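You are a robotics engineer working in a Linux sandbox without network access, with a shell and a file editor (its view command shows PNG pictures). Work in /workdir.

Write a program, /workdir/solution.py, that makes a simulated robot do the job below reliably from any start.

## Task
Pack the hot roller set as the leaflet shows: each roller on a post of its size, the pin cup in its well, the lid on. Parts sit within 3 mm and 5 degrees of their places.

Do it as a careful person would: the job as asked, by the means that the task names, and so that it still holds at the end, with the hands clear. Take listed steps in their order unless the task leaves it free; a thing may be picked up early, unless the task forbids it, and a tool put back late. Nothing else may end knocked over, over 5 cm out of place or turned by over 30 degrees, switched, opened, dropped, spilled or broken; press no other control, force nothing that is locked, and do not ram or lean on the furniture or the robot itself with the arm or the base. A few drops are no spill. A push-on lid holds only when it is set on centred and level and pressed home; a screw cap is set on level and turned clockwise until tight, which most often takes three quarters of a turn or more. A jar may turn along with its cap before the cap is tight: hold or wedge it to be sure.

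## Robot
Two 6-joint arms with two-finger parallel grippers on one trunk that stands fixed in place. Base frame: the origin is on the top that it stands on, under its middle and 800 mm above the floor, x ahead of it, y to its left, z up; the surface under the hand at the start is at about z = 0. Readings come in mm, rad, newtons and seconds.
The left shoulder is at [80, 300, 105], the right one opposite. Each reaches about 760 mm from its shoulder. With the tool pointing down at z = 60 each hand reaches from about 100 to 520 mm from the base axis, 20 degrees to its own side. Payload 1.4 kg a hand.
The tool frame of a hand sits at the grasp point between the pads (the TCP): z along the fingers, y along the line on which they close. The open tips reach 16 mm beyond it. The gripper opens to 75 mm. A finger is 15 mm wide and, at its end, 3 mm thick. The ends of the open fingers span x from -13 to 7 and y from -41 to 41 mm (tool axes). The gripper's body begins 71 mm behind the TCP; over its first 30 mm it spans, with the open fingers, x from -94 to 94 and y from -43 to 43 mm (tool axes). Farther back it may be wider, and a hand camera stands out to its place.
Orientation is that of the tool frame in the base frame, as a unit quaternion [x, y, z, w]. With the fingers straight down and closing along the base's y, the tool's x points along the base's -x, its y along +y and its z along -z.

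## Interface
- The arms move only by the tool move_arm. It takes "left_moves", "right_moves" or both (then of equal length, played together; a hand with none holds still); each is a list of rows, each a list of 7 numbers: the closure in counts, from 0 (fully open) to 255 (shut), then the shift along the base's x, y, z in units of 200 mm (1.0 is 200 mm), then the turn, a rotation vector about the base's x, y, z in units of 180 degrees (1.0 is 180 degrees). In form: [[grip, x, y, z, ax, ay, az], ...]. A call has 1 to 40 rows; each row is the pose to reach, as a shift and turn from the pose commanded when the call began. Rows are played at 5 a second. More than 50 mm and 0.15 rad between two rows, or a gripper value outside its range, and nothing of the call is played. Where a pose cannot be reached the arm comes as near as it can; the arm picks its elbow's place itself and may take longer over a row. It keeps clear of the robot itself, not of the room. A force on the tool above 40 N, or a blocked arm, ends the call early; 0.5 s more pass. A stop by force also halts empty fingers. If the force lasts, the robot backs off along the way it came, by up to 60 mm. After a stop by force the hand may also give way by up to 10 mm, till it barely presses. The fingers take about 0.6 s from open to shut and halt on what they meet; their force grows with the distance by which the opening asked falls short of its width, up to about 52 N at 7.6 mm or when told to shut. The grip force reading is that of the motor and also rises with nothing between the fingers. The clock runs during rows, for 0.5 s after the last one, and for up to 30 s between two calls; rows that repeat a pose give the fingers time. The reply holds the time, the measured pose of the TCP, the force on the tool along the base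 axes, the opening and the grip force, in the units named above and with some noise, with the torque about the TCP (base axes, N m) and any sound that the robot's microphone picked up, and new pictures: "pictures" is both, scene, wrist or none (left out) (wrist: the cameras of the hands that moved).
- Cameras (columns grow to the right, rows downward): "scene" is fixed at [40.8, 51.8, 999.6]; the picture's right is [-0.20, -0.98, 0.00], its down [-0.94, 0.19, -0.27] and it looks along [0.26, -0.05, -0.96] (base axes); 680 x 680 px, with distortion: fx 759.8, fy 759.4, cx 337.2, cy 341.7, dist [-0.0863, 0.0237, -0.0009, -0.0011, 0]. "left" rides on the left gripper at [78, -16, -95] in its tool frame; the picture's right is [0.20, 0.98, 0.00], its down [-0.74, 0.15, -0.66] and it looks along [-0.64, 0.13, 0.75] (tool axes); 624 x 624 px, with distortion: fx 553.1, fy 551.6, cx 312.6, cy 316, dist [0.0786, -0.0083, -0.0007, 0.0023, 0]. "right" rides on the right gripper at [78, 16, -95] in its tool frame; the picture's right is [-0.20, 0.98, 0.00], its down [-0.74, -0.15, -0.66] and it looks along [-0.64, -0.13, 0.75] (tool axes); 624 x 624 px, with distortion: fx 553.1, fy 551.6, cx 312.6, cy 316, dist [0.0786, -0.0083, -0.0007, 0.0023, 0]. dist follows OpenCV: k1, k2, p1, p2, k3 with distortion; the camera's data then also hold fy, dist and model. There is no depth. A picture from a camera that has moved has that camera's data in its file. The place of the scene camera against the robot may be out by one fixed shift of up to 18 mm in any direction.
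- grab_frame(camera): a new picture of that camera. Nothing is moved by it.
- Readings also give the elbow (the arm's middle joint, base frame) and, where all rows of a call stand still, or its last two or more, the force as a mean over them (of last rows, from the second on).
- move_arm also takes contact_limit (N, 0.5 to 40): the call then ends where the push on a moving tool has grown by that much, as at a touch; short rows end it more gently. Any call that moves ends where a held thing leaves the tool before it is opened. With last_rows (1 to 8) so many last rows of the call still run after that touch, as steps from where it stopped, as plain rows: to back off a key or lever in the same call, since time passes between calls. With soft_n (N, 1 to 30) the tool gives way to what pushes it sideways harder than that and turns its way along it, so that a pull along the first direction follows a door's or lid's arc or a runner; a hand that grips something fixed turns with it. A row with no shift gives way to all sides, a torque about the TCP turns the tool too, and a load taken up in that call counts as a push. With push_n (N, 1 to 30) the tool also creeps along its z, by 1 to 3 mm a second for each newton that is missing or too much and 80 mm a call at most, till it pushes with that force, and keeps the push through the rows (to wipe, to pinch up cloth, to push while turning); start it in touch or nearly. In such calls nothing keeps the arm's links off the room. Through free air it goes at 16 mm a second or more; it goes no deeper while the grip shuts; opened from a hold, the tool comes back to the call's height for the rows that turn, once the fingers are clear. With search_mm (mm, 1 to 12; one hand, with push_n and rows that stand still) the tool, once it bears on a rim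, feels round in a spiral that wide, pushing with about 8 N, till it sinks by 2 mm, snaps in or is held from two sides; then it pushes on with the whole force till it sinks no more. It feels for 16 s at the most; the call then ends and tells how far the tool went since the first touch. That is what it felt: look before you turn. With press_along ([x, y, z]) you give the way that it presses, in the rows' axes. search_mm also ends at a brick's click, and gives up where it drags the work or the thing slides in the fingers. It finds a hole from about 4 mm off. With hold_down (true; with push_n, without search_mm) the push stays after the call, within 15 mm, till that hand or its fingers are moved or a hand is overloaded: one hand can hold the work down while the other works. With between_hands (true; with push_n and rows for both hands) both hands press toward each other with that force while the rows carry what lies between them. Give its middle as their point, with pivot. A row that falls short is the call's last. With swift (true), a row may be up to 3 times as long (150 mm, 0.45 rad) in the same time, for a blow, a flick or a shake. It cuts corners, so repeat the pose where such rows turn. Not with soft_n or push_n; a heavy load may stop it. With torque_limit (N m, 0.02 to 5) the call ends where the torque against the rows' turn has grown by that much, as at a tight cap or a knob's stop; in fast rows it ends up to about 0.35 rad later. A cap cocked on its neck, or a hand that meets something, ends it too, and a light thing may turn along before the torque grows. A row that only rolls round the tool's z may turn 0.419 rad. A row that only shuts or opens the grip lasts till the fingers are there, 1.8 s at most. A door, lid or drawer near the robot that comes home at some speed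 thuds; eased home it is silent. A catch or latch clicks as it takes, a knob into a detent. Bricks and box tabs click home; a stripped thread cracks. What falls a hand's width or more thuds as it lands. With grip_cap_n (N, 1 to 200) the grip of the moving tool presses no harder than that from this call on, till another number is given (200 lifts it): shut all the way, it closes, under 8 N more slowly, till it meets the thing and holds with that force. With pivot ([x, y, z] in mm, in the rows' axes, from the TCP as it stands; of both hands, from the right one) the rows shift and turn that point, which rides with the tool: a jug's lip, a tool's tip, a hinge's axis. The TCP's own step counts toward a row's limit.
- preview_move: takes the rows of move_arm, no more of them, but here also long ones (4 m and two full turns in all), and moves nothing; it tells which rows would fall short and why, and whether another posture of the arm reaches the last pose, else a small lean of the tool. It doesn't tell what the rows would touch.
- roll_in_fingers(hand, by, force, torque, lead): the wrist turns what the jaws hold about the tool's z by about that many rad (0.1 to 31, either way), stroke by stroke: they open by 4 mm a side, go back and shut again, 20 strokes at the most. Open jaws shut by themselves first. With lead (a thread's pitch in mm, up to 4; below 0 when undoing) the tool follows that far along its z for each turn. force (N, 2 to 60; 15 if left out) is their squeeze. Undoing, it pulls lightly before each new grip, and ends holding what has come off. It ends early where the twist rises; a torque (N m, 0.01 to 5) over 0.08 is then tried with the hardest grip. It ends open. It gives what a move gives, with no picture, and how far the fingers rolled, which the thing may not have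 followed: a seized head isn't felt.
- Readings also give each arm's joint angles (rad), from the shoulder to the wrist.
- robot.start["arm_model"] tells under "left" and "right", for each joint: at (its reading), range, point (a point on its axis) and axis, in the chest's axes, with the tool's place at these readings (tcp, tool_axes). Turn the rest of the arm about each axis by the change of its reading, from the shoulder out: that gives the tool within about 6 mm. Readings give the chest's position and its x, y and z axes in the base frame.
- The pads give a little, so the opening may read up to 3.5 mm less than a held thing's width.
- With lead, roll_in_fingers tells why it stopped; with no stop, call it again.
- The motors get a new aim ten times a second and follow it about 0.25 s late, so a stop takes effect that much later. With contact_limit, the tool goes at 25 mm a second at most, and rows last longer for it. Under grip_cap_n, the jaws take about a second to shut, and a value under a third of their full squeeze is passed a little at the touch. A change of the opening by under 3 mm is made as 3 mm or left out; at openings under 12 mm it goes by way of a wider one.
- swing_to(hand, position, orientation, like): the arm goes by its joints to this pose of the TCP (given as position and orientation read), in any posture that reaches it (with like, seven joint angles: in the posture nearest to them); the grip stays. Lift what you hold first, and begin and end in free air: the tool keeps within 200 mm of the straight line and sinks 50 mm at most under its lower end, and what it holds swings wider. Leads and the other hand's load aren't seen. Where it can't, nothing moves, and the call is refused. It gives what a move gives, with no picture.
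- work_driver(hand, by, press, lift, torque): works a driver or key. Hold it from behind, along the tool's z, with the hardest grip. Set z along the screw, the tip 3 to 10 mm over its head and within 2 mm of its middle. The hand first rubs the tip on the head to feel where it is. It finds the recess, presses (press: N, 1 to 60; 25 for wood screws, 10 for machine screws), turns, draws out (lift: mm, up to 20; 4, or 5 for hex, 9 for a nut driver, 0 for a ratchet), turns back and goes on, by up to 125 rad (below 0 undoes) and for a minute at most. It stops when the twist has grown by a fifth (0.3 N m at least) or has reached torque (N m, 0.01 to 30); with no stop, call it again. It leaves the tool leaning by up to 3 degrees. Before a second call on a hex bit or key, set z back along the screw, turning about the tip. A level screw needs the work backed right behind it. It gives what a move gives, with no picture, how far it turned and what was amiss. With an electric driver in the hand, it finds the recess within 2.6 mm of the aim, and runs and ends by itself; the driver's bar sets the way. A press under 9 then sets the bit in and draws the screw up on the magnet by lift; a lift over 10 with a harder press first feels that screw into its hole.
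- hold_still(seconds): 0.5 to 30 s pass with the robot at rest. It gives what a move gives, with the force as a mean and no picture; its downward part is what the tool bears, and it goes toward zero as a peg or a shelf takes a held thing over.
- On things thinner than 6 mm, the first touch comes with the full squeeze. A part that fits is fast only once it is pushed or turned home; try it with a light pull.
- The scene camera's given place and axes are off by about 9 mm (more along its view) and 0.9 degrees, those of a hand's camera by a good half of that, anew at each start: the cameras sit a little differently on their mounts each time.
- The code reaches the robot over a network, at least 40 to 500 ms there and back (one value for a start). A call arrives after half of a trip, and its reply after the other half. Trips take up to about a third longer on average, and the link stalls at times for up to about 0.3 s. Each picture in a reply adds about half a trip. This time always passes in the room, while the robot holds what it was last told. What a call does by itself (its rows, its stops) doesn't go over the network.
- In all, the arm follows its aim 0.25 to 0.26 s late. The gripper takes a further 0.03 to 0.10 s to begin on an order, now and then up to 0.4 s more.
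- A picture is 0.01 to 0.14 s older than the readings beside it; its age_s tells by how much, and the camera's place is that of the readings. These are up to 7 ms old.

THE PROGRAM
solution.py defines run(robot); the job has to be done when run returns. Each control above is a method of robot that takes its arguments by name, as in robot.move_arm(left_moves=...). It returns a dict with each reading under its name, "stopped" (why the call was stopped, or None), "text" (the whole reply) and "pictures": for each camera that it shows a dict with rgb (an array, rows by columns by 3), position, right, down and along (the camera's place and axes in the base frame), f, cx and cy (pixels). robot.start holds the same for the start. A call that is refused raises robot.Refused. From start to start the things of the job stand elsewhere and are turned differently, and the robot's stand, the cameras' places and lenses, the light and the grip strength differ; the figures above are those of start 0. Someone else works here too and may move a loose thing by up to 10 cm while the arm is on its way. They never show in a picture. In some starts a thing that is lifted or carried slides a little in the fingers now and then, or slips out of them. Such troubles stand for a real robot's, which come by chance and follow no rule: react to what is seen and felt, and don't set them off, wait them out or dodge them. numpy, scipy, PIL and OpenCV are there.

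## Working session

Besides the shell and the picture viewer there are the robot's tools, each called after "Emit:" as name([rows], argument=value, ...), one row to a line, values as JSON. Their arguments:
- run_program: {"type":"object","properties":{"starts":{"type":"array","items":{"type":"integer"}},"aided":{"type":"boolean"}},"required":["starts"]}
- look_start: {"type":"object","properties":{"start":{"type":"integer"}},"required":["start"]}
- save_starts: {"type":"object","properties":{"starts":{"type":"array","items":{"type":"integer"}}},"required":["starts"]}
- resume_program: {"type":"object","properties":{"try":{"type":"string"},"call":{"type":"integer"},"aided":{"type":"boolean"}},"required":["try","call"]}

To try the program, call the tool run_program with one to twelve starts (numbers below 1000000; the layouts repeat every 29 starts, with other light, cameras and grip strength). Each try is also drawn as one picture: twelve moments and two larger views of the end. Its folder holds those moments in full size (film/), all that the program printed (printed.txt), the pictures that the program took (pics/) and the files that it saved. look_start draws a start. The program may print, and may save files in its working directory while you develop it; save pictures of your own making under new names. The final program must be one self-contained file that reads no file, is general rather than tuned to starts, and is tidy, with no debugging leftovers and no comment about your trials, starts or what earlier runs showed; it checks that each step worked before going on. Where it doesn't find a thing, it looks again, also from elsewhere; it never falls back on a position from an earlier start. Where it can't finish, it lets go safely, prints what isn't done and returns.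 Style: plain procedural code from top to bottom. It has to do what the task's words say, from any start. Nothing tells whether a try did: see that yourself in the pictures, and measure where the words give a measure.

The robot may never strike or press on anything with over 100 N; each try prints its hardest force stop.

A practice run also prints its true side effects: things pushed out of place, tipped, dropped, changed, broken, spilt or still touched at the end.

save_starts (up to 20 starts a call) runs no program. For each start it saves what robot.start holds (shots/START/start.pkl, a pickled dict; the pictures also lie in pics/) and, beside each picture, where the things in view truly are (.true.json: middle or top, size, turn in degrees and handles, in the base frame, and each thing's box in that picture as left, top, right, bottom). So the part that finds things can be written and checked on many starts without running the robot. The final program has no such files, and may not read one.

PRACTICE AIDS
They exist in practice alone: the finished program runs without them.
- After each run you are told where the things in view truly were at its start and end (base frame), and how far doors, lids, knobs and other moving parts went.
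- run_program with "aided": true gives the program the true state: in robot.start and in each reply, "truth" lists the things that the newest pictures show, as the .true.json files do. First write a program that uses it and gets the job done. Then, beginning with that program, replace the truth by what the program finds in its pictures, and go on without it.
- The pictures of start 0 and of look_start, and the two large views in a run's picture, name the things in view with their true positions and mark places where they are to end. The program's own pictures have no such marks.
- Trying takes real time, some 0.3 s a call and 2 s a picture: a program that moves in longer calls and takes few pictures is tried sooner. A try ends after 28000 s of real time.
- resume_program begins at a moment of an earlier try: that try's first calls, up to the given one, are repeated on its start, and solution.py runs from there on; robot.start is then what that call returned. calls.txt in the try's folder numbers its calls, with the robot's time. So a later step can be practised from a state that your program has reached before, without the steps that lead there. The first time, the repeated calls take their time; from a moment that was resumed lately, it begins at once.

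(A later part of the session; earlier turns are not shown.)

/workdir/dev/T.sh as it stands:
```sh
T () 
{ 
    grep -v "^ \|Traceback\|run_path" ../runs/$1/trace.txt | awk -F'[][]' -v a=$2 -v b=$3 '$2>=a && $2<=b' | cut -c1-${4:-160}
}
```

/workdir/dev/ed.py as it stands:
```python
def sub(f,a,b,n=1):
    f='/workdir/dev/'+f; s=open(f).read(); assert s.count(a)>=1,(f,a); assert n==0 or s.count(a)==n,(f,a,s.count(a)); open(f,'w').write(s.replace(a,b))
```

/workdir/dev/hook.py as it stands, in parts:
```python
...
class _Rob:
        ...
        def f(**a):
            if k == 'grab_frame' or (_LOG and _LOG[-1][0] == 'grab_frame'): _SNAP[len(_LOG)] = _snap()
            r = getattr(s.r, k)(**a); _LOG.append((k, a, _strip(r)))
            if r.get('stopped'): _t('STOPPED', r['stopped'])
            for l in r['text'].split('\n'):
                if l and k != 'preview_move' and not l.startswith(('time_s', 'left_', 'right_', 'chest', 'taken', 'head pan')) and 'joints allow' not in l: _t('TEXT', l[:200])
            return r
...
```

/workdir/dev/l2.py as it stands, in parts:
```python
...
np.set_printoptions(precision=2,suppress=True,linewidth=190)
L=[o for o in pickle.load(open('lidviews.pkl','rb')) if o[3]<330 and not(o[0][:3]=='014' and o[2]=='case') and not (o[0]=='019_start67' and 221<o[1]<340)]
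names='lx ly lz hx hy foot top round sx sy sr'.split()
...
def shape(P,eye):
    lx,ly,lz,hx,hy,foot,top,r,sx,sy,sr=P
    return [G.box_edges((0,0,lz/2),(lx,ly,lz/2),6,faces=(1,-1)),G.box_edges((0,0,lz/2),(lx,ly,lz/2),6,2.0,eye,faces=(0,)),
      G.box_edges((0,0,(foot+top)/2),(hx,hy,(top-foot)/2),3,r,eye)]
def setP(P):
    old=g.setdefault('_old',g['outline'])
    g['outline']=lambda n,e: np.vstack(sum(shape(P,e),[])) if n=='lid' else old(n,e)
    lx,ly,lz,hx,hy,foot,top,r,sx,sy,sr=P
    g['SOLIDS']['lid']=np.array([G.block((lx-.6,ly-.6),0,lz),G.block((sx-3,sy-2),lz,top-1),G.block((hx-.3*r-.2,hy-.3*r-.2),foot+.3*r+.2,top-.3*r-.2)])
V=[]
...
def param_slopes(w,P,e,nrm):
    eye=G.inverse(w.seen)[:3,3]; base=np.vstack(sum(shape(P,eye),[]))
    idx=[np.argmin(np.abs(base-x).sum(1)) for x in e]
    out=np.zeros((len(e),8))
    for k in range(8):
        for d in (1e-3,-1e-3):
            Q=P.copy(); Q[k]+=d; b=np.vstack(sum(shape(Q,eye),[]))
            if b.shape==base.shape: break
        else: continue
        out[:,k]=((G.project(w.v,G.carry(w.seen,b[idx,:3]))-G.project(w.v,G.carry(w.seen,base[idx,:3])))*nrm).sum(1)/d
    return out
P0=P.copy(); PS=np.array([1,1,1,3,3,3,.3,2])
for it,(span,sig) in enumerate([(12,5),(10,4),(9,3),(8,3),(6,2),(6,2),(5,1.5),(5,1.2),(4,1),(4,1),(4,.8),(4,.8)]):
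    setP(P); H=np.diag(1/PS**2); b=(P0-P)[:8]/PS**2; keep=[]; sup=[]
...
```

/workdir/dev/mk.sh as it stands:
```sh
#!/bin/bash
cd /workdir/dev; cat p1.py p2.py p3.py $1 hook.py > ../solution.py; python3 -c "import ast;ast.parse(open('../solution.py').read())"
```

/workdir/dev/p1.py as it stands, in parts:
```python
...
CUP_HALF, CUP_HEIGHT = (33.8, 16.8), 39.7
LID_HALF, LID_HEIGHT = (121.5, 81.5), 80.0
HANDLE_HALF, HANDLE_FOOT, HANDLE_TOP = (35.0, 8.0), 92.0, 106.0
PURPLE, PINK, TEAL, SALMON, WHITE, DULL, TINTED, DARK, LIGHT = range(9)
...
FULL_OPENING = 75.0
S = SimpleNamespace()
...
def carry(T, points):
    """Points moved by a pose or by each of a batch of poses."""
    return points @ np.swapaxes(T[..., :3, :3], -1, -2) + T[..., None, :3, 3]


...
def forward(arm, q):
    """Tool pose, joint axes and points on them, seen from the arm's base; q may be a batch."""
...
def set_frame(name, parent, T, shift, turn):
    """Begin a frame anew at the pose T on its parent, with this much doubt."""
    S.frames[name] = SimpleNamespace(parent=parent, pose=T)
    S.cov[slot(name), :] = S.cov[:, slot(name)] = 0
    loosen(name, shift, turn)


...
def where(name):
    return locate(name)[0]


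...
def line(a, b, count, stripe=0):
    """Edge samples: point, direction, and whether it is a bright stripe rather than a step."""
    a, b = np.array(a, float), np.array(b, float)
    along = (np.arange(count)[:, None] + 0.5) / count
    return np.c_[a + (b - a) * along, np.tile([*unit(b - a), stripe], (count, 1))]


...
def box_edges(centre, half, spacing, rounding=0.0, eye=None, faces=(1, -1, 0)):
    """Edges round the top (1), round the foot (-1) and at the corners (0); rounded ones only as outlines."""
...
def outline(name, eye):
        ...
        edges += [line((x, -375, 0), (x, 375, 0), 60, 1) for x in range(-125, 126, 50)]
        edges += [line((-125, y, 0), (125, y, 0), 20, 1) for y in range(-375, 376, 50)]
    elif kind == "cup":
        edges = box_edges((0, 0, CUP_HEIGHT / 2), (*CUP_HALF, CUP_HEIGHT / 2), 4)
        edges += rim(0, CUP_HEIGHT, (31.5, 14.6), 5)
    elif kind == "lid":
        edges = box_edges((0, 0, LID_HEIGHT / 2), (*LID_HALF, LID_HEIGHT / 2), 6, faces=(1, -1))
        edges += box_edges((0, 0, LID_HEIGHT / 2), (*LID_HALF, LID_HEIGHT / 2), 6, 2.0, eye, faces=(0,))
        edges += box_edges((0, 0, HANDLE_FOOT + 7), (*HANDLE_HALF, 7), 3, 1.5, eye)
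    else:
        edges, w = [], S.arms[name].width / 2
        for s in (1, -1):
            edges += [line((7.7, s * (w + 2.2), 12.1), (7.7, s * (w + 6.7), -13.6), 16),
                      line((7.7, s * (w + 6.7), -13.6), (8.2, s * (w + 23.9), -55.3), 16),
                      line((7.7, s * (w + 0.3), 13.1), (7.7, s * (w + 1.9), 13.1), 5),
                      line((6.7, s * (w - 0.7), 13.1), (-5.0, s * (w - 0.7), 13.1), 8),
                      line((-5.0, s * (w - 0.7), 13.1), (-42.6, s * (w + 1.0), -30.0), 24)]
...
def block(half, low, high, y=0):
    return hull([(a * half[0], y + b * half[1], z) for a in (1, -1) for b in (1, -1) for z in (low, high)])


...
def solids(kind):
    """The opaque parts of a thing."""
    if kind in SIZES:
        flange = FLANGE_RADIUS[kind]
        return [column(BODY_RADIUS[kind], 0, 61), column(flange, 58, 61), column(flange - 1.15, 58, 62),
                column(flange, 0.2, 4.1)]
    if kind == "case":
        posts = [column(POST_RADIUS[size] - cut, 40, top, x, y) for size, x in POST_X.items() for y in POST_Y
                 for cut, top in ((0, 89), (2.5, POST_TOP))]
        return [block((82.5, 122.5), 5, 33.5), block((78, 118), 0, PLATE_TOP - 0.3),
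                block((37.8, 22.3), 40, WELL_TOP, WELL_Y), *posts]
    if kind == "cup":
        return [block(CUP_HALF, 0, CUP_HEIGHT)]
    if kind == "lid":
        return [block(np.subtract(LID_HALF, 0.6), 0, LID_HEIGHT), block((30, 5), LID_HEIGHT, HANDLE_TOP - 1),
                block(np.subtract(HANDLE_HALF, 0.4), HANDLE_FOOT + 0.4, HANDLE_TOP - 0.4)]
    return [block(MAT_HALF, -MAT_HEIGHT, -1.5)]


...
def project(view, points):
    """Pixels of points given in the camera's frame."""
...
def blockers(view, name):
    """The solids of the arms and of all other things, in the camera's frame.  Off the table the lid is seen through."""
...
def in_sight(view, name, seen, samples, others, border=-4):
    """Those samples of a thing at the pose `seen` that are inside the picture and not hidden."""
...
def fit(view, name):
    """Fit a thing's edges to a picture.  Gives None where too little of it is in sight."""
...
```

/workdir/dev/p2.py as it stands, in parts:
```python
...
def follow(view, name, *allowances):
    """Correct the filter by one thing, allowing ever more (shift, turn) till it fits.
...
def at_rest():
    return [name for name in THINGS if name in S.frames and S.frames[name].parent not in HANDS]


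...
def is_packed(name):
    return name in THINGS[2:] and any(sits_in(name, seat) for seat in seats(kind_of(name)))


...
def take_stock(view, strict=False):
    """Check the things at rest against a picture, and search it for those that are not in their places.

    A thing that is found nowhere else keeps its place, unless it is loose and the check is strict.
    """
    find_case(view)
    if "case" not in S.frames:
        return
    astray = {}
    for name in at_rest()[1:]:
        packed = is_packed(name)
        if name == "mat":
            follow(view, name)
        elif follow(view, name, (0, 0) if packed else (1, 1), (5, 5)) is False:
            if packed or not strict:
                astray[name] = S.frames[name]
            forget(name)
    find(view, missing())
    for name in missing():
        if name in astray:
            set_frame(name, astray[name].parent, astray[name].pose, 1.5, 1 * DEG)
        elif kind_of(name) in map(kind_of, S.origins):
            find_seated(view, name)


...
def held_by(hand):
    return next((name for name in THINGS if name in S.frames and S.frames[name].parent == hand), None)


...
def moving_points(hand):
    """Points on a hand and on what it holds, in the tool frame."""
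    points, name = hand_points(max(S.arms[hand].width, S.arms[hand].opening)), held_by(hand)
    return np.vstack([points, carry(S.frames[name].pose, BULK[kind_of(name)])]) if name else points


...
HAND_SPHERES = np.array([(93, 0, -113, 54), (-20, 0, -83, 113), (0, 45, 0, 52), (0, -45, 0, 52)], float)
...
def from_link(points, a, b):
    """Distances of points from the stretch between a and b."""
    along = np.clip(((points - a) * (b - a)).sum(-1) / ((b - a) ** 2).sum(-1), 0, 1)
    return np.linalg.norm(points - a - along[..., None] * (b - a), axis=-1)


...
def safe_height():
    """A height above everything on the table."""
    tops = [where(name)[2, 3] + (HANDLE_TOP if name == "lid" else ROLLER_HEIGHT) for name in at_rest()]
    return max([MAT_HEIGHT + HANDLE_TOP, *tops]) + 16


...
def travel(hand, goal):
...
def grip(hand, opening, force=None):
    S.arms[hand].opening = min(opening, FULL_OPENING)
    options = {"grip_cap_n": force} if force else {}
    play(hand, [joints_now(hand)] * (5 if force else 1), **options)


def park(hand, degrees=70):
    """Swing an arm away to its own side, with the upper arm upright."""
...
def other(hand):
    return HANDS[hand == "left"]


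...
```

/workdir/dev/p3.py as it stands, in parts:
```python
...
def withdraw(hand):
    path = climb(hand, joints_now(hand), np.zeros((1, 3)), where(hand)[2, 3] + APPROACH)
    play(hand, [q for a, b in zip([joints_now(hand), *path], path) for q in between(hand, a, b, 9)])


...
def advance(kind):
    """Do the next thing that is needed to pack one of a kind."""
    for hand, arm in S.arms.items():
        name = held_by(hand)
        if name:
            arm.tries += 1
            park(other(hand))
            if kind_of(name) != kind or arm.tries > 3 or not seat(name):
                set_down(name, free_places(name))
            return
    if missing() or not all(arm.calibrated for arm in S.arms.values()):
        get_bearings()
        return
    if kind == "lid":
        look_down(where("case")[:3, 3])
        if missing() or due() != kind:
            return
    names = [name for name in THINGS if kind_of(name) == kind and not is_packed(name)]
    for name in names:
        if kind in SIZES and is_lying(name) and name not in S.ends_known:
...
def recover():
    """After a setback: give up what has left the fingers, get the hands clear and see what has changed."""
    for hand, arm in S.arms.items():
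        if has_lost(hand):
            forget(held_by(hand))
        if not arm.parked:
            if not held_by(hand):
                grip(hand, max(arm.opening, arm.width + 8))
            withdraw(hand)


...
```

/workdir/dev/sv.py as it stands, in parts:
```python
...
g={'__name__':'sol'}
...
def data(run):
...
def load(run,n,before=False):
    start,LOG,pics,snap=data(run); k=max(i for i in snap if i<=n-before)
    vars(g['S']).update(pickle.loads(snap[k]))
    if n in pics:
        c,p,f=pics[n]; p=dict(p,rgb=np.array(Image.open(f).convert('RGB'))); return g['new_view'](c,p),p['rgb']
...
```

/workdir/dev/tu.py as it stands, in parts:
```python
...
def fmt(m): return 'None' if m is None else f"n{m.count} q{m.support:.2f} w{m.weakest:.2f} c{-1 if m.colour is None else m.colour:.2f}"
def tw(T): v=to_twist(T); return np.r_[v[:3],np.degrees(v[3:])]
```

View /tmp/a.png

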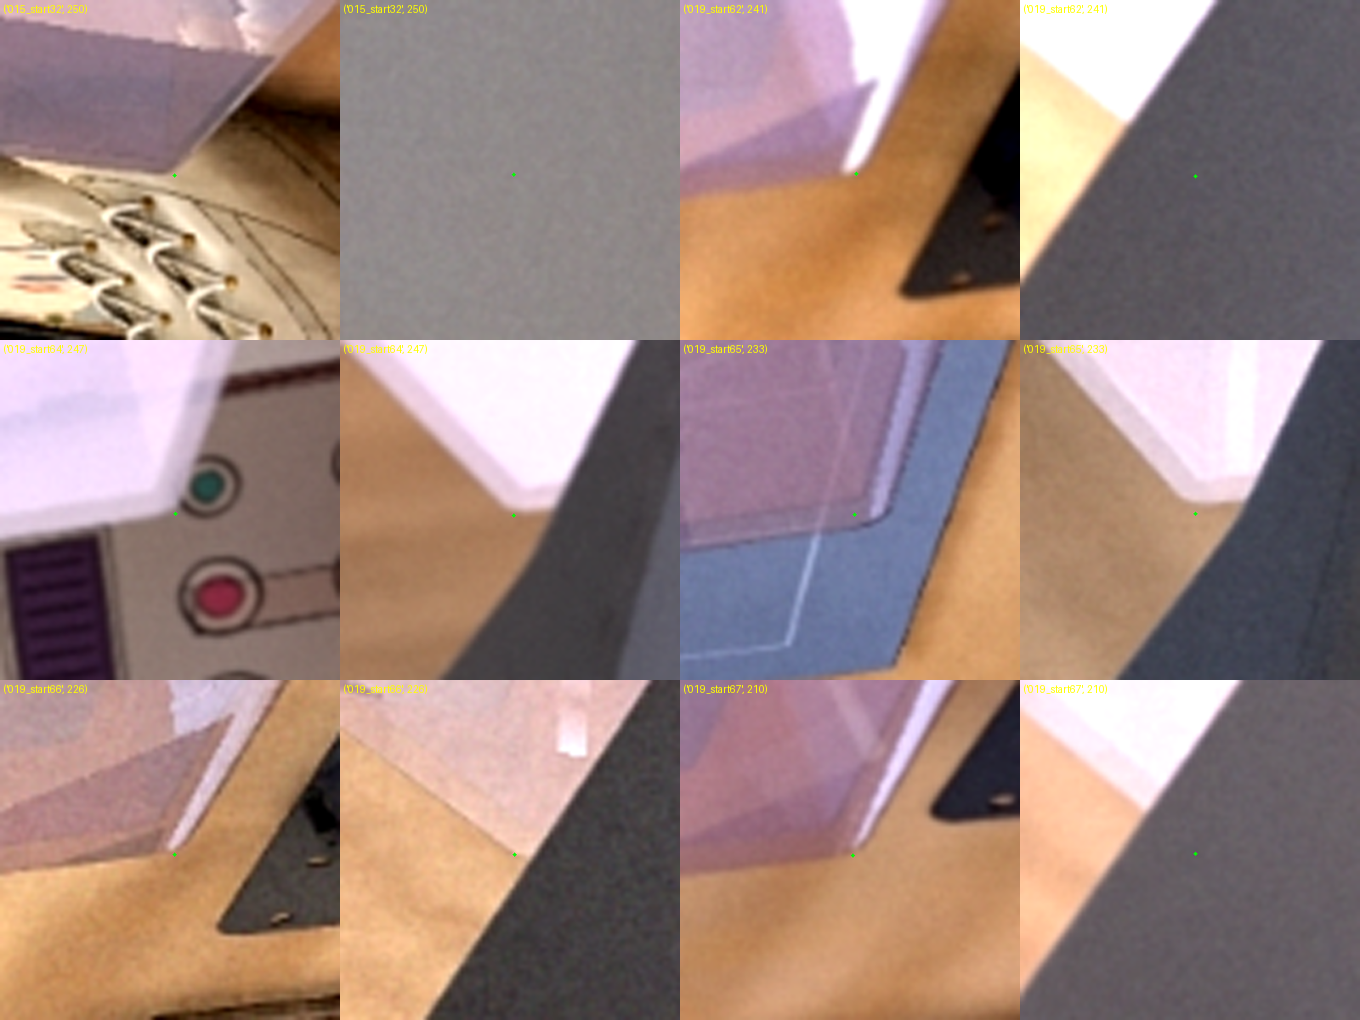

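```bash
cd /workdir/dev; export OMP_NUM_THREADS=1 OPENBLAS_NUM_THREADS=1; cp p1.py old/p1_019.py; cp p2.py old/p2_019.py; cp p3.py old/p3_019.py
cat > l4.py <<'E'
from sv import *
import cv2
G=g['SimpleNamespace'](**g); S=G.S
LP=pickle.load(open('lidposes.pkl','rb'))
# mean gradient profile across the top rim, as a function of inward offset, for views from above the lid
prof={0:[],1:[]}
offs=np.arange(-4,8.01,.25)
for o,seen in LP:
    if o[3]>170: continue
    v,rgb=load(o[0],o[1]); others=G.blockers(v,'lid')
    for k,(a,b) in enumerate((((121.25,-75,79.75),(121.25,75,79.75)),((-121.25,-75,79.75),(-121.25,75,79.75)),((-115,81.05,79.75),(115,81.05,79.75)),((-115,-81.05,79.75),(115,-81.05,79.75)))):
        e=G.in_sight(v,'xx',seen,G.line(a,b,60),others)
        if len(e)<12: continue
        n=np.zeros(3); n[k//2]=-np.sign(a[k//2])
        uv=G.project(v,G.carry(seen,(e[:,None,:3]+offs[:,None]*n).reshape(-1,3))).reshape(len(e),-1,2).astype(np.float32)
        im=cv2.remap(np.sqrt(rgb.astype(np.float32)/255+.02),uv,None,cv2.INTER_LINEAR)
        gr=np.linalg.norm(np.gradient(im,axis=1),axis=2); gr=np.median(gr,0); prof[k//2].append(gr/gr.max())
from PIL import Image
im=np.vstack([np.array(prof[0]),np.zeros((2,len(offs))),np.array(prof[1])])
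Image.fromarray((im*255).astype(np.uint8)).resize((len(offs)*12,len(im)*7),Image.NEAREST).save('/tmp/a.png')
for k in prof: print(np.c_[offs,np.mean(prof[k],0)][::2].T.round(2))
E
python3 l4.py
```

```text
[[-4.   -3.5  -3.   -2.5  -2.   -1.5  -1.   -0.5   0.    0.5   1.    1.5   2.    2.5   3.    3.5   4.    4.5   5.    5.5   6.    6.5   7.    7.5   8.  ]
 [ 0.15  0.16  0.2   0.25  0.31  0.41  0.61  0.82  0.94  0.8   0.6   0.43  0.3   0.21  0.16  0.13  0.13  0.16  0.21  0.26  0.28  0.27  0.27  0.26  0.25]]
[[-4.   -3.5  -3.   -2.5  -2.   -1.5  -1.   -0.5   0.    0.5   1.    1.5   2.    2.5   3.    3.5   4.    4.5   5.    5.5   6.    6.5   7.    7.5   8.  ]
 [ 0.11  0.11  0.1   0.1   0.11  0.12  0.21  0.52  0.95  0.48  0.2   0.14  0.13  0.12  0.17  0.21  0.21  0.15  0.08  0.07  0.06  0.06  0.06  0.06  0.07]]
```

View /tmp/a.png

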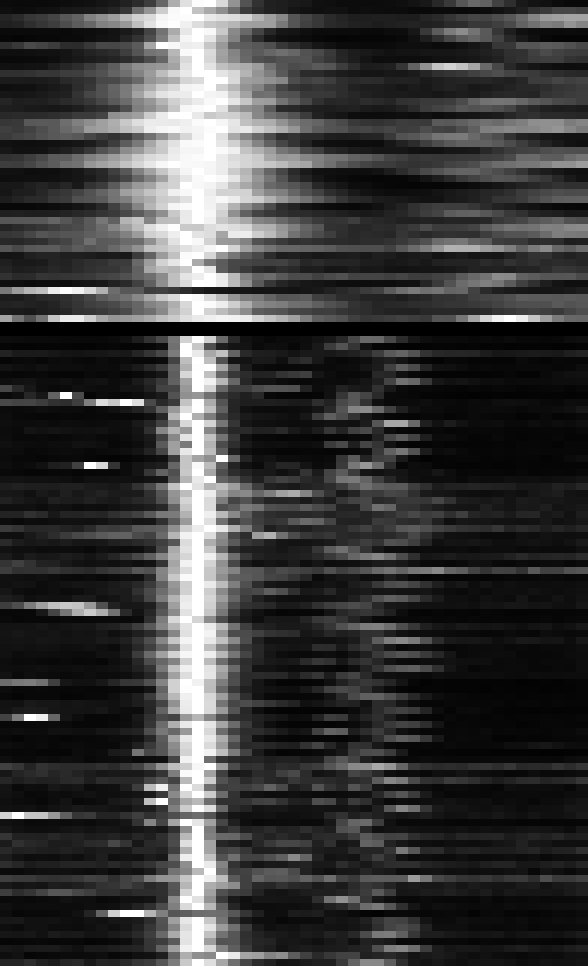

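```bash
cd /workdir/dev; export OMP_NUM_THREADS=1 OPENBLAS_NUM_THREADS=1
sed -e 's/^P=np.array.*/P=np.array([121.3,81.1,79.8,35,9,90.5,106.2,2.7,122,82,2.5])/' \
    -e 's/    return \[G.box_edges((0,0,lz\/2),(lx,ly,lz\/2),6,faces=(1,-1)),G.box_edges((0,0,lz\/2),(lx,ly,lz\/2),6,2.0,eye,faces=(0,)),/    return [G.rim(0,lz,(lx,ly),6),G.rim(0,0,(sx,sy),6),G.box_edges((0,0,lz\/2),(sx,sy,lz\/2),6,sr,eye,faces=(0,)),/' \
    -e 's/G.block((sx-3,sy-2),lz,top-1)/G.block((26,5),lz,top-1)/' -e 's/len(e),8/len(e),11/; s/range(8)/range(11)/; s/\[:8\]/[:11]/g; s/PS=np.array(\[1,1,1,3,3,3,.3,2\])/PS=np.array([1,1,1,3,3,3,.3,2,2,2,2])/' \
    -e 's/\[(12,5),(10,4),(9,3),(8,3),(6,2),(6,2),/[(8,3),(6,2),(6,2),(5,1.5),(5,1.5),(5,1.2),/' -e "s/o\[3\]<330/o[3]<400/" l2.py > l5.py; python3 l5.py | tail -4
```

```text
9 [121.5   81.17  79.3   34.97   8.9   90.88 105.89   2.22 122.28  81.35   3.25] 0.816
10 [121.56  81.2   79.2   35.     8.91  90.83 105.79   2.16 122.43  81.46   3.62] 0.799
11 [121.55  81.19  79.21  35.     8.91  90.86 105.79   2.14 122.41  81.45   3.57] 0.799
sd [0.12 0.08 0.11 0.06 0.02 0.13 0.13 0.16 0.16 0.14 0.39]
```

```bash
cd /workdir/dev; export OMP_NUM_THREADS=1 OPENBLAS_NUM_THREADS=1; python3 - <<'E'
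from ed import sub
sub('p1.py','LID_HALF, LID_HEIGHT = (121.5, 81.5), 80.0\nHANDLE_HALF, HANDLE_FOOT, HANDLE_TOP = (35.0, 8.0), 92.0, 106.0','LID_HALF, LID_HEIGHT = (121.5, 81.2), 79.6\nHANDLE_HALF, HANDLE_FOOT, HANDLE_TOP = (35.0, 8.95), 90.7, 106.0')
sub('p1.py','''        edges += box_edges((0, 0, HANDLE_FOOT + 7), (*HANDLE_HALF, 7), 3, 1.5, eye)''','''        half = (HANDLE_TOP - HANDLE_FOOT) / 2
        edges += box_edges((0, 0, HANDLE_FOOT + half), (*HANDLE_HALF, half), 3, 2.4, eye)''')
sub('p1.py','block(np.subtract(HANDLE_HALF, 0.4), HANDLE_FOOT + 0.4, HANDLE_TOP - 0.4)]','block(np.subtract(HANDLE_HALF, 0.9), HANDLE_FOOT + 0.9, HANDLE_TOP - 0.9)]')
E
cat > l6.py <<'E'
from sv import *
G=g['SimpleNamespace'](**g); S=G.S
np.set_printoptions(precision=1,suppress=True,linewidth=190)
L=pickle.load(open('lidviews.pkl','rb'))
for o in L:
    if o[0][:3]=='014' or o[3]>200 or (o[0]=='019_start67' and 232<o[1]<335): continue
    v,rgb=load(o[0],o[1]); f=S.frames['lid']
    if f.parent in G.HANDS:
        G.set_frame('lid',f.parent,f.pose,0,0); r=G.follow(v,'lid',(4,4)); m=G.fit(v,'lid'); T=f=S.frames['lid'].pose; z=T[:3,2]
        print(o[0][-2:],o[1],'held',r,G.fmt(m),np.r_[T[:3,3],np.degrees([np.arctan2(z[0],-z[2]),np.arcsin(z[1]),np.arcsin(T[1,0])])])
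    elif f.parent=='case':
        G.set_frame('lid',f.parent,f.pose,0,0); r=G.follow(v,'lid',(4,2)); m=G.fit(v,'lid')
        print(o[0][-2:],o[1],'CASE',r,G.fmt(m),G.tw(S.frames['lid'].pose))
E
python3 l6.py
```

```text
32 243 held True n74 q0.82 w0.79 c0.82 [ 36.2  -0.6  93.4 -20.3   0.3   0.1]
32 246 held True n75 q0.81 w0.78 c0.97 [ 36.3  -0.6  93.3 -20.4   0.2   0.1]
32 249 held True n74 q0.82 w0.79 c0.95 [ 36.2  -0.7  93.4 -20.3   0.3   0.2]
32 265 CASE True n115 q0.83 w0.82 c0.98 [  0.4   1.1  35.7   0.    0.1 -90.1]
42 204 held True n75 q0.81 w0.79 c0.84 [ 34.   -0.4  93.1 -20.   -0.1  -0.1]
42 206 held True n76 q0.80 w0.76 c0.84 [ 34.1  -0.3  93.  -20.   -0.1  -0. ]
42 208 held True n75 q0.78 w0.77 c0.83 [ 34.4  -0.   92.6 -20.1  -0.2  -0.1]
42 218 CASE True n119 q0.82 w0.80 c0.23 [ -0.1   1.6  35.3  -0.   -0.2 -90.2]
53 225 held True n73 q0.71 w0.65 c0.79 [ 42.4  -0.8  89.1 -24.9   0.4  -0.3]
53 227 held True n73 q0.72 w0.68 c0.80 [ 42.6  -0.4  88.9 -25.    0.2  -0.2]
53 229 held True n73 q0.77 w0.73 c0.81 [ 42.6  -0.4  88.8 -25.    0.2  -0.2]
53 242 CASE True n105 q0.83 w0.80 c0.98 [-0.3 -0.2 37.1 -0.1  0.1 90. ]
62 237 held True n73 q0.77 w0.73 c0.65 [ 32.6  -2.3  93.7 -18.7   1.2  -0.3]
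62 239 held True n74 q0.69 w0.60 c0.94 [ 32.8  -2.2  93.5 -18.8   1.3  -0.3]
62 241 held True n73 q0.76 w0.72 c0.91 [ 32.3  -2.3  94.3 -18.7   1.2  -0.4]
62 249 CASE True n117 q0.83 w0.80 c0.92 [ 0.9  0.6 35.8 -0.4 -0.  89.7]
63 222 held True n82 q0.79 w0.75 c0.94 [ 34.8   0.7  94.5 -20.3  -0.7   0.2]
63 224 held True n82 q0.77 w0.74 c0.93 [ 34.7   0.5  94.8 -20.3  -0.6   0.3]
63 226 held True n82 q0.81 w0.79 c0.95 [ 34.7   0.4  94.8 -20.2  -0.6   0.3]
63 241 CASE True n125 q0.83 w0.80 c0.95 [ 1.   1.4 35.2 -0.  -0.2 89.9]
64 253 held True n82 q0.77 w0.74 c0.99 [ 44.1  -0.4  96.4 -24.4  -0.    0.2]
64 255 held True n84 q0.79 w0.75 c0.97 [ 44.6  -0.4  96.1 -24.3   0.    0.1]
64 257 held True n82 q0.76 w0.72 c0.95 [ 45.1  -0.1  95.6 -24.4  -0.2  -0.1]
64 266 CASE True n110 q0.78 w0.75 c0.12 [ 0.1  0.8 35.1 -0.1 -0.1 90. ]
65 222 held True n75 q0.75 w0.71 c0.73 [ 36.3   0.4  95.5 -20.6  -0.5   0.1]
65 224 held True n75 q0.74 w0.70 c0.78 [ 36.2   0.1  95.6 -20.6  -0.3   0.1]
65 226 held True n74 q0.75 w0.72 c0.76 [ 36.9   0.6  94.9 -20.7  -0.6   0. ]
65 233 CASE True n117 q0.68 w0.63 c0.96 [ 2.1  5.1 32.  -0.5 -0.9 89.8]
66 222 held True n75 q0.83 w0.81 c0.77 [ 36.6  -0.6  94.6 -20.3   0.3  -0.3]
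66 224 held True n74 q0.79 w0.74 c0.85 [ 36.7  -0.5  94.7 -20.4   0.2  -0.2]
66 226 held True n74 q0.74 w0.71 c0.83 [ 37.   -0.3  94.4 -20.5   0.1  -0.4]
66 236 CASE True n114 q0.83 w0.78 c0.99 [ 0.6 -0.  35.9 -0.  -0.1 90. ]
67 206 held True n69 q0.76 w0.69 c0.99 [ 33.7  -0.1  98.3 -19.1  -0.1   0.1]
67 208 held True n69 q0.70 w0.63 c0.99 [ 33.7  -0.2  98.5 -19.1  -0.1   0.1]
67 210 held True n71 q0.72 w0.69 c0.98 [ 32.5  -0.6 100.  -18.8  -0.    0.2]
67 221 held True n71 q0.74 w0.71 c0.98 [ 35.4   0.   98.4 -20.6  -0.3  -0.1]
67 232 held True n72 q0.73 w0.70 c0.99 [ 35.4  -0.2  98.6 -20.6  -0.2  -0.1]
67 335 held True n72 q0.77 w0.71 c0.96 [ 51.    1.1  88.7 -30.4  -0.7  -0.4]
67 343 CASE True n97 q0.78 w0.69 c1.00 [ 0.6  0.6 35.7 -0.   0.1 90. ]
```

```bash
cd /workdir/dev; export OMP_NUM_THREADS=1 OPENBLAS_NUM_THREADS=1; . ./T.sh; T 019_start65 226 245 170; cat > l7.py <<'E'
from sv import *
G=g['SimpleNamespace'](**g); S=G.S
np.set_printoptions(precision=1,suppress=True,linewidth=190)
for run,n in (('019_start65',233),('019_start64',266),('019_start63',241),('015_start42',218)):
  for k in range(3):
    v,rgb=load(run,n,True); S.rng=np.random.default_rng(k); b=G.tw(S.frames['lid'].pose)
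    sh={m:G.follow(v,m) for m in G.at_rest() if m!='lid'}
    r=G.follow(v,'lid',(1,1),(4,3)); m=G.fit(v,'lid'); print(run,b,r,G.fmt(m),G.tw(S.frames['lid'].pose),''.join({True:'+',False:'-',None:'.'}[x] for x in sh.values()))
E
python3 l7.py
```

```text
[226] look right ok ce l1 l2 l3 m1 m2 m3 s1 s2 s3 BAD mt:144/.37/.30/-1.0
[226] follow lid True ld:80/.71/.69/.7 right [ 35.8  -0.1  96.6 -20.5  -0.8   0.2]
[226]   settle err [-0.5 -0.3  1.  -0.4  0.  -0. ] sag [ 0.  -0.4 -0.3 -0.4 -0.1 -0. ] F[ 0.2  0.5 -1.5] w17.7 t531.7
[227]   DIP [ 0.8  0.1 -0.5 -0.2 -0.1 -0. ] F[1.5 2.3 0.7] w17.7 t534.7
[228]   glide PRESS [ 291.9 -145.1  142.6] err [-0.6  0.4  1.3  0.2 -0.2  0.1] F[-0.3  1.   1.2] w17.7 t535.8
[230]   glide  [ 291.9 -145.1  143.6] err [-0.   2.2 -1.1  0.  -0.6  0.3] F[ 0.7  0.2 -2.3] w17.7 t540.0
[231] grip (23.0,) F[ 1.2 -0.1 -0.6] w22.8 t541.1
[233] look right ok mt l1 l2 l3 m2 m3 s1 s2 BAD 
[233] follow lid True ld:118/.68/.63/1.0 case [ 2.   4.8 31.5  0.3 -0.6 90.1]
[233] == seat lid True [None, None]
[235] travel right [ 246.7 -174.3  259.9] err [-1.2 -0.1  3.2 -0.6 -0.1 -0.7] F[ 0.1  2.  -0.1] w22.8 t553.8
[236] follow large roller 1 False l1:117/.53/.49/.6 case [ 43.8  30.1  44.1   0.1  -0.1 -40. ]
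[236] follow medium roller 2 False m2:107/.43/.40/.6 case [ -4.2  30.1  44.1   0.1  -0.1 -70. ]
[236] stock right camera missing  True packed 7
[236] plan large roller 2 None
[236] SETBACK in advance neither hand can get at what is due: large
[237] grip (30.8,) F[0.1 1.1 0.2] w30.9 t561.9
[238] RECOVERED
[238] plan large roller 2 None
[238] SETBACK in advance neither hand can get at what is due: large
[239] grip (38.9,) F[-0.6  1.  -0.9] w38.8 t567.8
[240] RECOVERED
[240] plan large roller 2 None
[240] SETBACK in advance neither hand can get at what is due: large
[241] grip (46.8,) F[0.  0.  1.5] w46.9 t576.1
[242] TEXT right hand out of reach, approached as far as the arm can: row 29 (row 29: joint 2 at its end (1 is at the shoulder); short by 4.0 mm and 0.017 rad)
[242] SETBACK in recover out of reach
[243] grip (54.9,) F[-0.8 -1.   0.2] w54.7 t583.9
[244] TEXT right hand out of reach, approached as far as the arm can: row 1 (row 1: joint 2 at its end (1 is at the shoulder); short by 8.0 mm and 0.035 rad)
[244] SETBACK in recover out of reach
[245] grip (62.7,) F[ 1.  -1.4 -0.6] w62.9 t585.8
019_start65 [-0.2  3.2 34.   0.5 -0.4 89.7] True n114 q0.79 w0.75 c0.94 [-0.4  0.1 35.3 -0.1  0.1 89.7] .++++.++++..
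019_start65 [-0.2  3.2 34.   0.5 -0.4 89.7] True n114 q0.78 w0.73 c0.94 [-0.3  0.  35.3 -0.2  0.1 89.8] .++++.++++..
019_start65 [-0.2  3.2 34.   0.5 -0.4 89.7] True n114 q0.79 w0.76 c0.94 [-0.4  0.2 35.3 -0.1  0.1 89.7] .++++.++++..
019_start64 [ 3.4  2.9 36.   0.  -1.1 89.9] True n110 q0.78 w0.75 c0.12 [ 0.1  1.  35.  -0.1 -0.1 90. ] .-.++.+..++.
019_start64 [ 3.4  2.9 36.   0.  -1.1 89.9] True n110 q0.78 w0.75 c0.12 [ 0.1  1.  35.  -0.1 -0.1 90. ] .-.++.+..++.
019_start64 [ 3.4  2.9 36.   0.  -1.1 89.9] True n110 q0.78 w0.75 c0.12 [ 0.1  1.  35.  -0.1 -0.1 90. ] .-.++.+..++.
019_start63 [ 2.1  6.  38.8  0.7 -1.3 89.8] True n124 q0.82 w0.79 c0.96 [ 1.1  1.8 35.1 -0.1 -0.1 89.9] .-+++.+.+.+.
019_start63 [ 2.1  6.  38.8  0.7 -1.3 89.8] True n124 q0.82 w0.79 c0.96 [ 1.1  1.8 35.1 -0.1 -0.1 89.9] .-+++.+.+.+.
019_start63 [ 2.1  6.  38.8  0.7 -1.3 89.8] True n124 q0.82 w0.79 c0.96 [ 1.1  1.8 35.1 -0.1 -0.1 89.9] .-+++.+.+.+.
015_start42 [ -0.4   5.5  35.8   1.    1.  -90.1] True n119 q0.82 w0.80 c0.23 [  1.1   1.5  35.1  -0.   -0.2 -90. ] .+.++.++.++.
015_start42 [ -0.4   5.5  35.8   1.    1.  -90.1] True n119 q0.82 w0.80 c0.23 [  1.1   1.5  35.1  -0.   -0.2 -90. ] .+.++.++.++.
015_start42 [ -0.4   5.5  35.8   1.    1.  -90.1] True n119 q0.82 w0.80 c0.23 [  1.1   1.5  35.1  -0.   -0.2 -90. ] .+.++.++.++.
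```

```bash
cd /workdir/dev; export OMP_NUM_THREADS=1 OPENBLAS_NUM_THREADS=1; grep -h -B6 -A14 "TEXT.*out of reach" ../runs/019_start62/trace.txt | cut -c1-260; grep -h "TEXT" ../runs/01[4-9]_*/trace.txt | sed 's/^\[[0-9]*\] //' | cut -c1-200 | sort | uniq -c | sort -rn | head -30
```

```text
[198] == seat small roller 1 True [None, None]
[198] plan cup [100.1 -59.9   0. ] right cost 0.9 gap 9 pitch 0 None
[199] travel right [100.2 -59.8  73. ] err [ 0.2 -0.4  0.1  0.2 -0.3  0.5] F[-0.1 -1.6 -1.3] w52.1 t518.0
[200] look right ok  BAD 
[200] follow cup True cp:143/.74/.70/1.0 None [100.4 -59.    0.2   0.4   0.5 154.1]
[200]   settle err [-0.2 -1.5  4.7  0.5 -0.2 -0.3] sag [-0.1 -0.1 -0.2  0.1 -0.  -0.2] F[-0.1 -1.6 -1.3] w52.1 t518.0
[201] TEXT right hand out of reach, approached as far as the arm can: row 1 (row 1: the arm would meet the robot's body; short by 5.0 mm and 0.0 rad)
[201] SETBACK in glide out of reach
[202] grip (60.1,) F[0.  0.4 1.7] w60.1 t521.4
[203] RECOVERED
[203] plan cup [100.4 -59.    0.2] right cost 1.6 gap 9 pitch 0 None
[205] travel right [100.6 -58.9  73.2] err [-0.4 -1.4 -1.8 -0.8  0.1 -0.3] F[-0.9 -0.2  0.3] w52.1 t534.4
[206] look right ok ce mt s2 BAD 
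[206] follow cup True cp:117/.71/.68/.9 None [100.6 -60.    0.1   0.2   0.6 154. ]
[206]   settle err [-0.3 -1.7  2.9  0.8  0.   0.2] sag [ 0.1  0.4 -1.1  0.8  0.2  0.1] F[-0.9 -0.2  0.3] w52.1 t534.4
[207]   glide  [100.7 -59.8  33.1] err [ 0.7 -2.3 -3.6  0.  -0.1  0.3] F[ 0.1 -2.2 -1. ] w52.1 t537.5
[209]   settle err [ 0.5  1.  -2.   1.4 -0.3 -0.1] sag [ 0.1  0.5 -1.3  1.   0.1  0.1] F[-0.1  1.5  0.4] w52.1 t540.4
[210] grip (0, 18) F[0.4 0.5 0.6] w33.7 t542.6
[211]   glide  [101.4 -58.   54.6] err [-0.5 -1.  -2.1 -0.3  0.  -0. ] F[-0.7  0.8  0.1] w33.7 t544.6
[211] == take cup None [None, 'cup']
[212] travel right [ 299.7 -230.4  114.8] err [ 1.  -1.7 -0.2 -0.4  0.6  0.1] F[ 0.5 -0.1  0.4] w33.7 t549.6
      5 TEXT right hand out of reach, approached as far as the arm can: row 1 (row 1: joint 2 at its end (1 is at the shoulder); short by 7.0 mm and 0.035 rad)
      1 TEXT stopped in row 28 (right hand): the held thing left the tool; the commanded pose is now the measured one
      1 TEXT right hand out of reach, approached as far as the arm can: row 29 (row 29: joint 2 at its end (1 is at the shoulder); short by 4.0 mm and 0.017 rad)
      1 TEXT right hand out of reach, approached as far as the arm can: row 1 (row 1: the arm would meet the robot's body; short by 5.0 mm and 0.0 rad)
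      1 TEXT right hand out of reach, approached as far as the arm can: row 1 (row 1: joint 2 at its end (1 is at the shoulder); short by 8.0 mm and 0.035 rad)
      1 TEXT right hand out of reach, approached as far as the arm can: row 1 (row 1: joint 2 at its end (1 is at the shoulder); short by 6.0 mm and 0.035 rad)
      1 TEXT left hand out of reach, approached as far as the arm can: row 8 (row 8: the arm would meet the robot's body; short by 16.0 mm and 0.035 rad)
```

```bash
cd /workdir/dev; export OMP_NUM_THREADS=1 OPENBLAS_NUM_THREADS=1; cat > l8.py <<'E'
from sv import *
G=g['SimpleNamespace'](**g); S=G.S
np.set_printoptions(precision=2,suppress=True,linewidth=190)
start,LOG,pics,snap=data('019_start62')
v,rgb=load('019_start62',200); arm=S.arms['right']
for i in (198,200):
    k,a,r=LOG[i]; q=np.array(r['right_joint angles'])[G.JOINTS]; print(k,np.degrees(q),r['right_position'],r['right_elbow'],r['left_position'],r['left_elbow'],np.degrees(r['left_joint angles']))
    tool,_,p=G.forward(arm,q); c=G.carry(tool,G.HAND_SPHERES[:,:3]); print(G.from_link(c,p[1],p[2])-G.HAND_SPHERES[:,3],G.from_link(c,p[1],p[1]*(1,1,0))-G.HAND_SPHERES[:,3]); print(c+arm.base,p+arm.base)
    print(np.array(a['right_moves'])[:3])
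print(np.degrees(arm.offsets),G.tw(S.frames['right base'].pose))
E
python3 l8.py; ls; sed -n 1,40p g14.py | cut -c1-220
```

```text
move_arm [ 91.9   -3.21 118.77  59.87  88.69 -60.68] [86.4, -49.2, 74.9] [60.0, -295.0, 369.0] [174.9, 598.1, 184.7] [77.0, 345.0, 367.9] [-69.61   6.07   0.    83.88  73.51  90.58   7.22]
[160.97 123.3  141.77 224.14] [171.22 126.78 139.   222.78]
[[ 171.61 -100.68  182.23]
 [  70.59  -46.63  158.96]
 [  65.5   -89.11   72.46]
 [ 106.95   -9.39   77.69]] [[  60.   -300.     64.2 ]
 [  59.3  -280.01  105.1 ]
 [  59.85 -294.82  368.68]
 [  51.62  -48.07  317.07]
 [  50.13   -2.83  246.54]
 [  50.59  -39.41  208.19]]
[[79.56  0.    0.    0.03 -0.    0.    0.  ]
 [79.56 -0.08  0.01  0.04 -0.01 -0.    0.03]
 [79.56 -0.14  0.02  0.04 -0.01 -0.01  0.05]]
move_arm [ 91.9   -2.92 119.18  59.07  88.52 -61.02] [86.0, -47.8, 71.7] [60.2, -293.1, 369.0] [174.9, 598.1, 184.7] [77.0, 345.0, 367.9] [-69.61   6.07   0.    83.88  73.51  90.58   7.22]
[162.08 124.05 143.54 225.82] [171.56 127.23 140.26 224.16]
[[171.79 -98.97 178.92]
 [ 70.37 -45.51 156.03]
 [ 65.32 -87.84  69.45]
 [106.29  -7.88  74.74]] [[  60.   -300.     64.2 ]
 [  59.3  -280.01  105.1 ]
 [  59.81 -293.5   368.75]
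 [  51.6   -47.39  314.18]
 [  50.1    -2.01  243.74]
 [  50.45  -38.51  205.32]]
[[79.56 -0.01 -0.01 -0.07 -0.    0.    0.  ]
 [79.56  0.01 -0.01 -0.1  -0.    0.   -0.  ]
 [79.56  0.01 -0.01 -0.14 -0.01  0.   -0.  ]]
[ 0.06  0.51 -1.62  4.9   0.62 -0.95] [  73.61 -295.66   -7.      0.21   -0.61    0.23]
T.sh
base.py
c1.py
c2.py
cols.pkl
e1.py
e2.py
e3.py
ed.py
f1.py
g.pkl
g1.py
g10.py
g11.py
g12.py
g13.py
g14.py
g2.py
g3.py
g4.py
g5.py
g6.py
g7.py
g8.py
g9.py
held.pkl
hook.py
kin.py
l1.py
l2.py
l3.py
l4.py
l5.py
l6.py
l7.py
l8.py
lidposes.pkl
lidviews.pkl
mk.sh
mock.py
mont.py
old
old1_p1.py
old1_p2.py
old1_p3.py
p1.py
p2.py
p3.py
plot.py
res.py
rp.py
scenes.pkl
self.pkl
sh.py
sv.py
t1.py
t2.py
t3.py
t4.py
t5.py
t6.py
t7.py
trk.py
tu.py
u1.py
u2.py
u3.py
u4.py
u5.py
u6.py
u7.py
u8.py
views.pkl
vz.py
x1.py
x2.py
x3.py
x4.py
y1.py
y2.py
from g13 import *
from PIL import Image
F=dict(xn=7,zt=16,t0=2.2,t1=6.7,z1=-9.5,xn1=7,xn2=13,t2=23,z2=-55,xf0=-4,xf1=-44,y1=0,y0=0,xk=-9,zk=8)
def model(f,w):
    E=[]
    for s in(1,-1):
        y=lambda t:s*(w/2+t)
        E+=[seg((f['xn'],y(f['t0']),f['zt']-1),(f['xn1'],y(f['t1']),f['z1']),16),seg((f['xn1'],y(f['t1']),f['z1']),(f['xn2'],y(f['t2']),f['z2']),16),
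            seg((f['xn'],y(0.3),f['zt']),(f['xn'],y(f['t0']-.3),f['zt']),5)]
        if w>45: E+=[seg((f['xn']-1,y(f['y0']),f['zt']),(f['xf0'],y(f['y0']),f['zt']),8),seg((f['xf0'],y(f['y0']),f['zt']),(f['xf1'],y(f['y1']),-30),24)]
    return np.vstack(E)
cams=[]
for i in range(40):
    s=pickle.load(open(f'../shots/{i}/start.pkl','rb'))
    for h in('left','right'): cams.append(dict(h=h,c0=nominal(h,s['pictures'][h]),pics=[(75,s['pictures'][h]['rgb'])]))
for run in ('004_start26','004_start36','004_start38'):
    L=pickle.load(open(f'../runs/{run}/log.pkl','rb'))
    for h in('left','right'): cams.append(dict(h=h,c0=nominal(h,L[0]['pictures'][h]),pics=[(d[h+'_gripper_width'],d['pictures'][h]['rgb']) for d in L if d['tag']=='fingers' and h in d['pictures']][::-1]))
rng=np.random.default_rng(0); mask=np.ones((624,624),bool); sd=np.array([3,3,3,.005,.005,.005]); hh=np.array([.1,.1,.1,1e-3,1e-3,1e-3])
for C in cams:
    C['img']=[feat(r) for w,r in C['pics']]
    E=model(F,75); c=C['c0']; uv,nrm,ok=in_view(c,E,mask); d2=np.c_[nrm[:,0]**2-nrm[:,1]**2,2*nrm[:,0]*nrm[:,1]].astype(np.float32); O=oriented(C['img'][0])
    J=np.stack([(project(moved(c,np.eye(6)[k]*hh[k]),E[:,:3])-uv)/hh[k] for k in range(6)],0).reshape(6,-1).astype(np.float32)
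    X=rng.normal(size=(4000,6))*sd*1.3
    for sg,keep,sh in((6,60,.3),(4,40,.2),(3,20,.1),(2,1,0)):
        q=(X.astype(np.float32)@J).reshape(len(X),-1,2)+uv.astype(np.float32); s=(cv2.remap(cv2.GaussianBlur(O,(0,0),sg),q,None,cv2.INTER_NEAREST)*d2).sum((1,2))
        X=X[np.argsort(-s)[:keep]]
        if keep>1: X=np.repeat(X,30,0)+sh*sd*rng.normal(size=(30*keep,6))
    C['x']=X[0]
free=[k for k in F if k not in('xk','zk')]
for it,L in enumerate((10,8,6,5,4,4,3,3,3,3,3,3)):
    A=np.eye(len(free))*.3; b=np.zeros(len(free)); keep=[]
    for C in cams:
        c=moved(C['c0'],C['x']); Jc=[];Jg=[];W=[];Rr=[]
        for (w,_),img in zip(C['pics'],C['img']):
            E=model(F,w); uv,nrm,ok=in_view(c,E,mask); off,st=peaks(profiles(img,uv,nrm,L,np.zeros(len(uv),bool))); sc=st**2/(st**2+.012**2)
            ww=sc*np.exp(-.5*(off/(L/2.5))**2); ww/=ww.sum(1,keepdims=True)+.15; ww*=ok[:,None]
            W.append(ww.sum(1)); Rr.append((ww*off).sum(1)/(ww.sum(1)+1e-9))
            Jc.append(np.stack([((project(moved(c,np.eye(6)[k]*hh[k]),E[:,:3])-uv)*nrm).sum(1)/hh[k] for k in range(6)],1))
            Jg.append(np.stack([((project(c,model(dict(F,**{k:F[k]+.02}),w)[:,:3])-uv)*nrm).sum(1)/.02 for k in free],1))
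```

```bash
cd /workdir/dev; export OMP_NUM_THREADS=1 OPENBLAS_NUM_THREADS=1; python3 - <<'E'
from ed import sub
sub('p2.py','''    astray = {}
    for name in at_rest()[1:]:
        packed = is_packed(name)
        if name == "mat":
            follow(view, name)
        elif follow(view, name, (0, 0) if packed else (1, 1), (5, 5)) is False:
''','''    astray, covered = {}, "lid" in S.frames and S.frames["lid"].parent == "case"
    for name in at_rest()[1:]:
        packed = is_packed(name)
        if name == "mat" or (packed and covered):
            follow(view, name)
        elif follow(view, name, *([] if packed else [(1, 1), (5, 5)])) is False:
''')
sub('p2.py','''    park(other(hand))
    travel(hand, T)
    return hand
''','''    park(other(hand))
    travel(hand, T)
    if not held_by(hand) and S.arms[hand].opening < FULL_OPENING:
        grip(hand, FULL_OPENING)
    return hand
''')
sub('p3.py','''        if not arm.parked:
            if not held_by(hand):
                grip(hand, max(arm.opening, arm.width + 8))
            withdraw(hand)
''','''        if arm.opening == 0 and not held_by(hand):
            grip(hand, arm.width + 8)
        if carry(where(hand), moving_points(hand))[:, 2].min() < safe_height():
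            withdraw(hand)
''')
sub('p3.py','''    """After a setback: give up what has left the fingers, get the hands clear and see what has changed."""''','''    """After a setback: give up what has left the fingers, and get the hands clear."""''')
E
./mk.sh; for s in 3 10; do timeout 280 python3 mock.py $s 2>&1 | tail -2 & done; wait
```

```text
10 OK drops 0 hits 0 [] | The set is packed.; calls 204 pics 59 packed 11 setbacks 0; 
3 OK drops 0 hits 0 [] | The set is packed.; calls 212 pics 60 packed 11 setbacks 0; 
```

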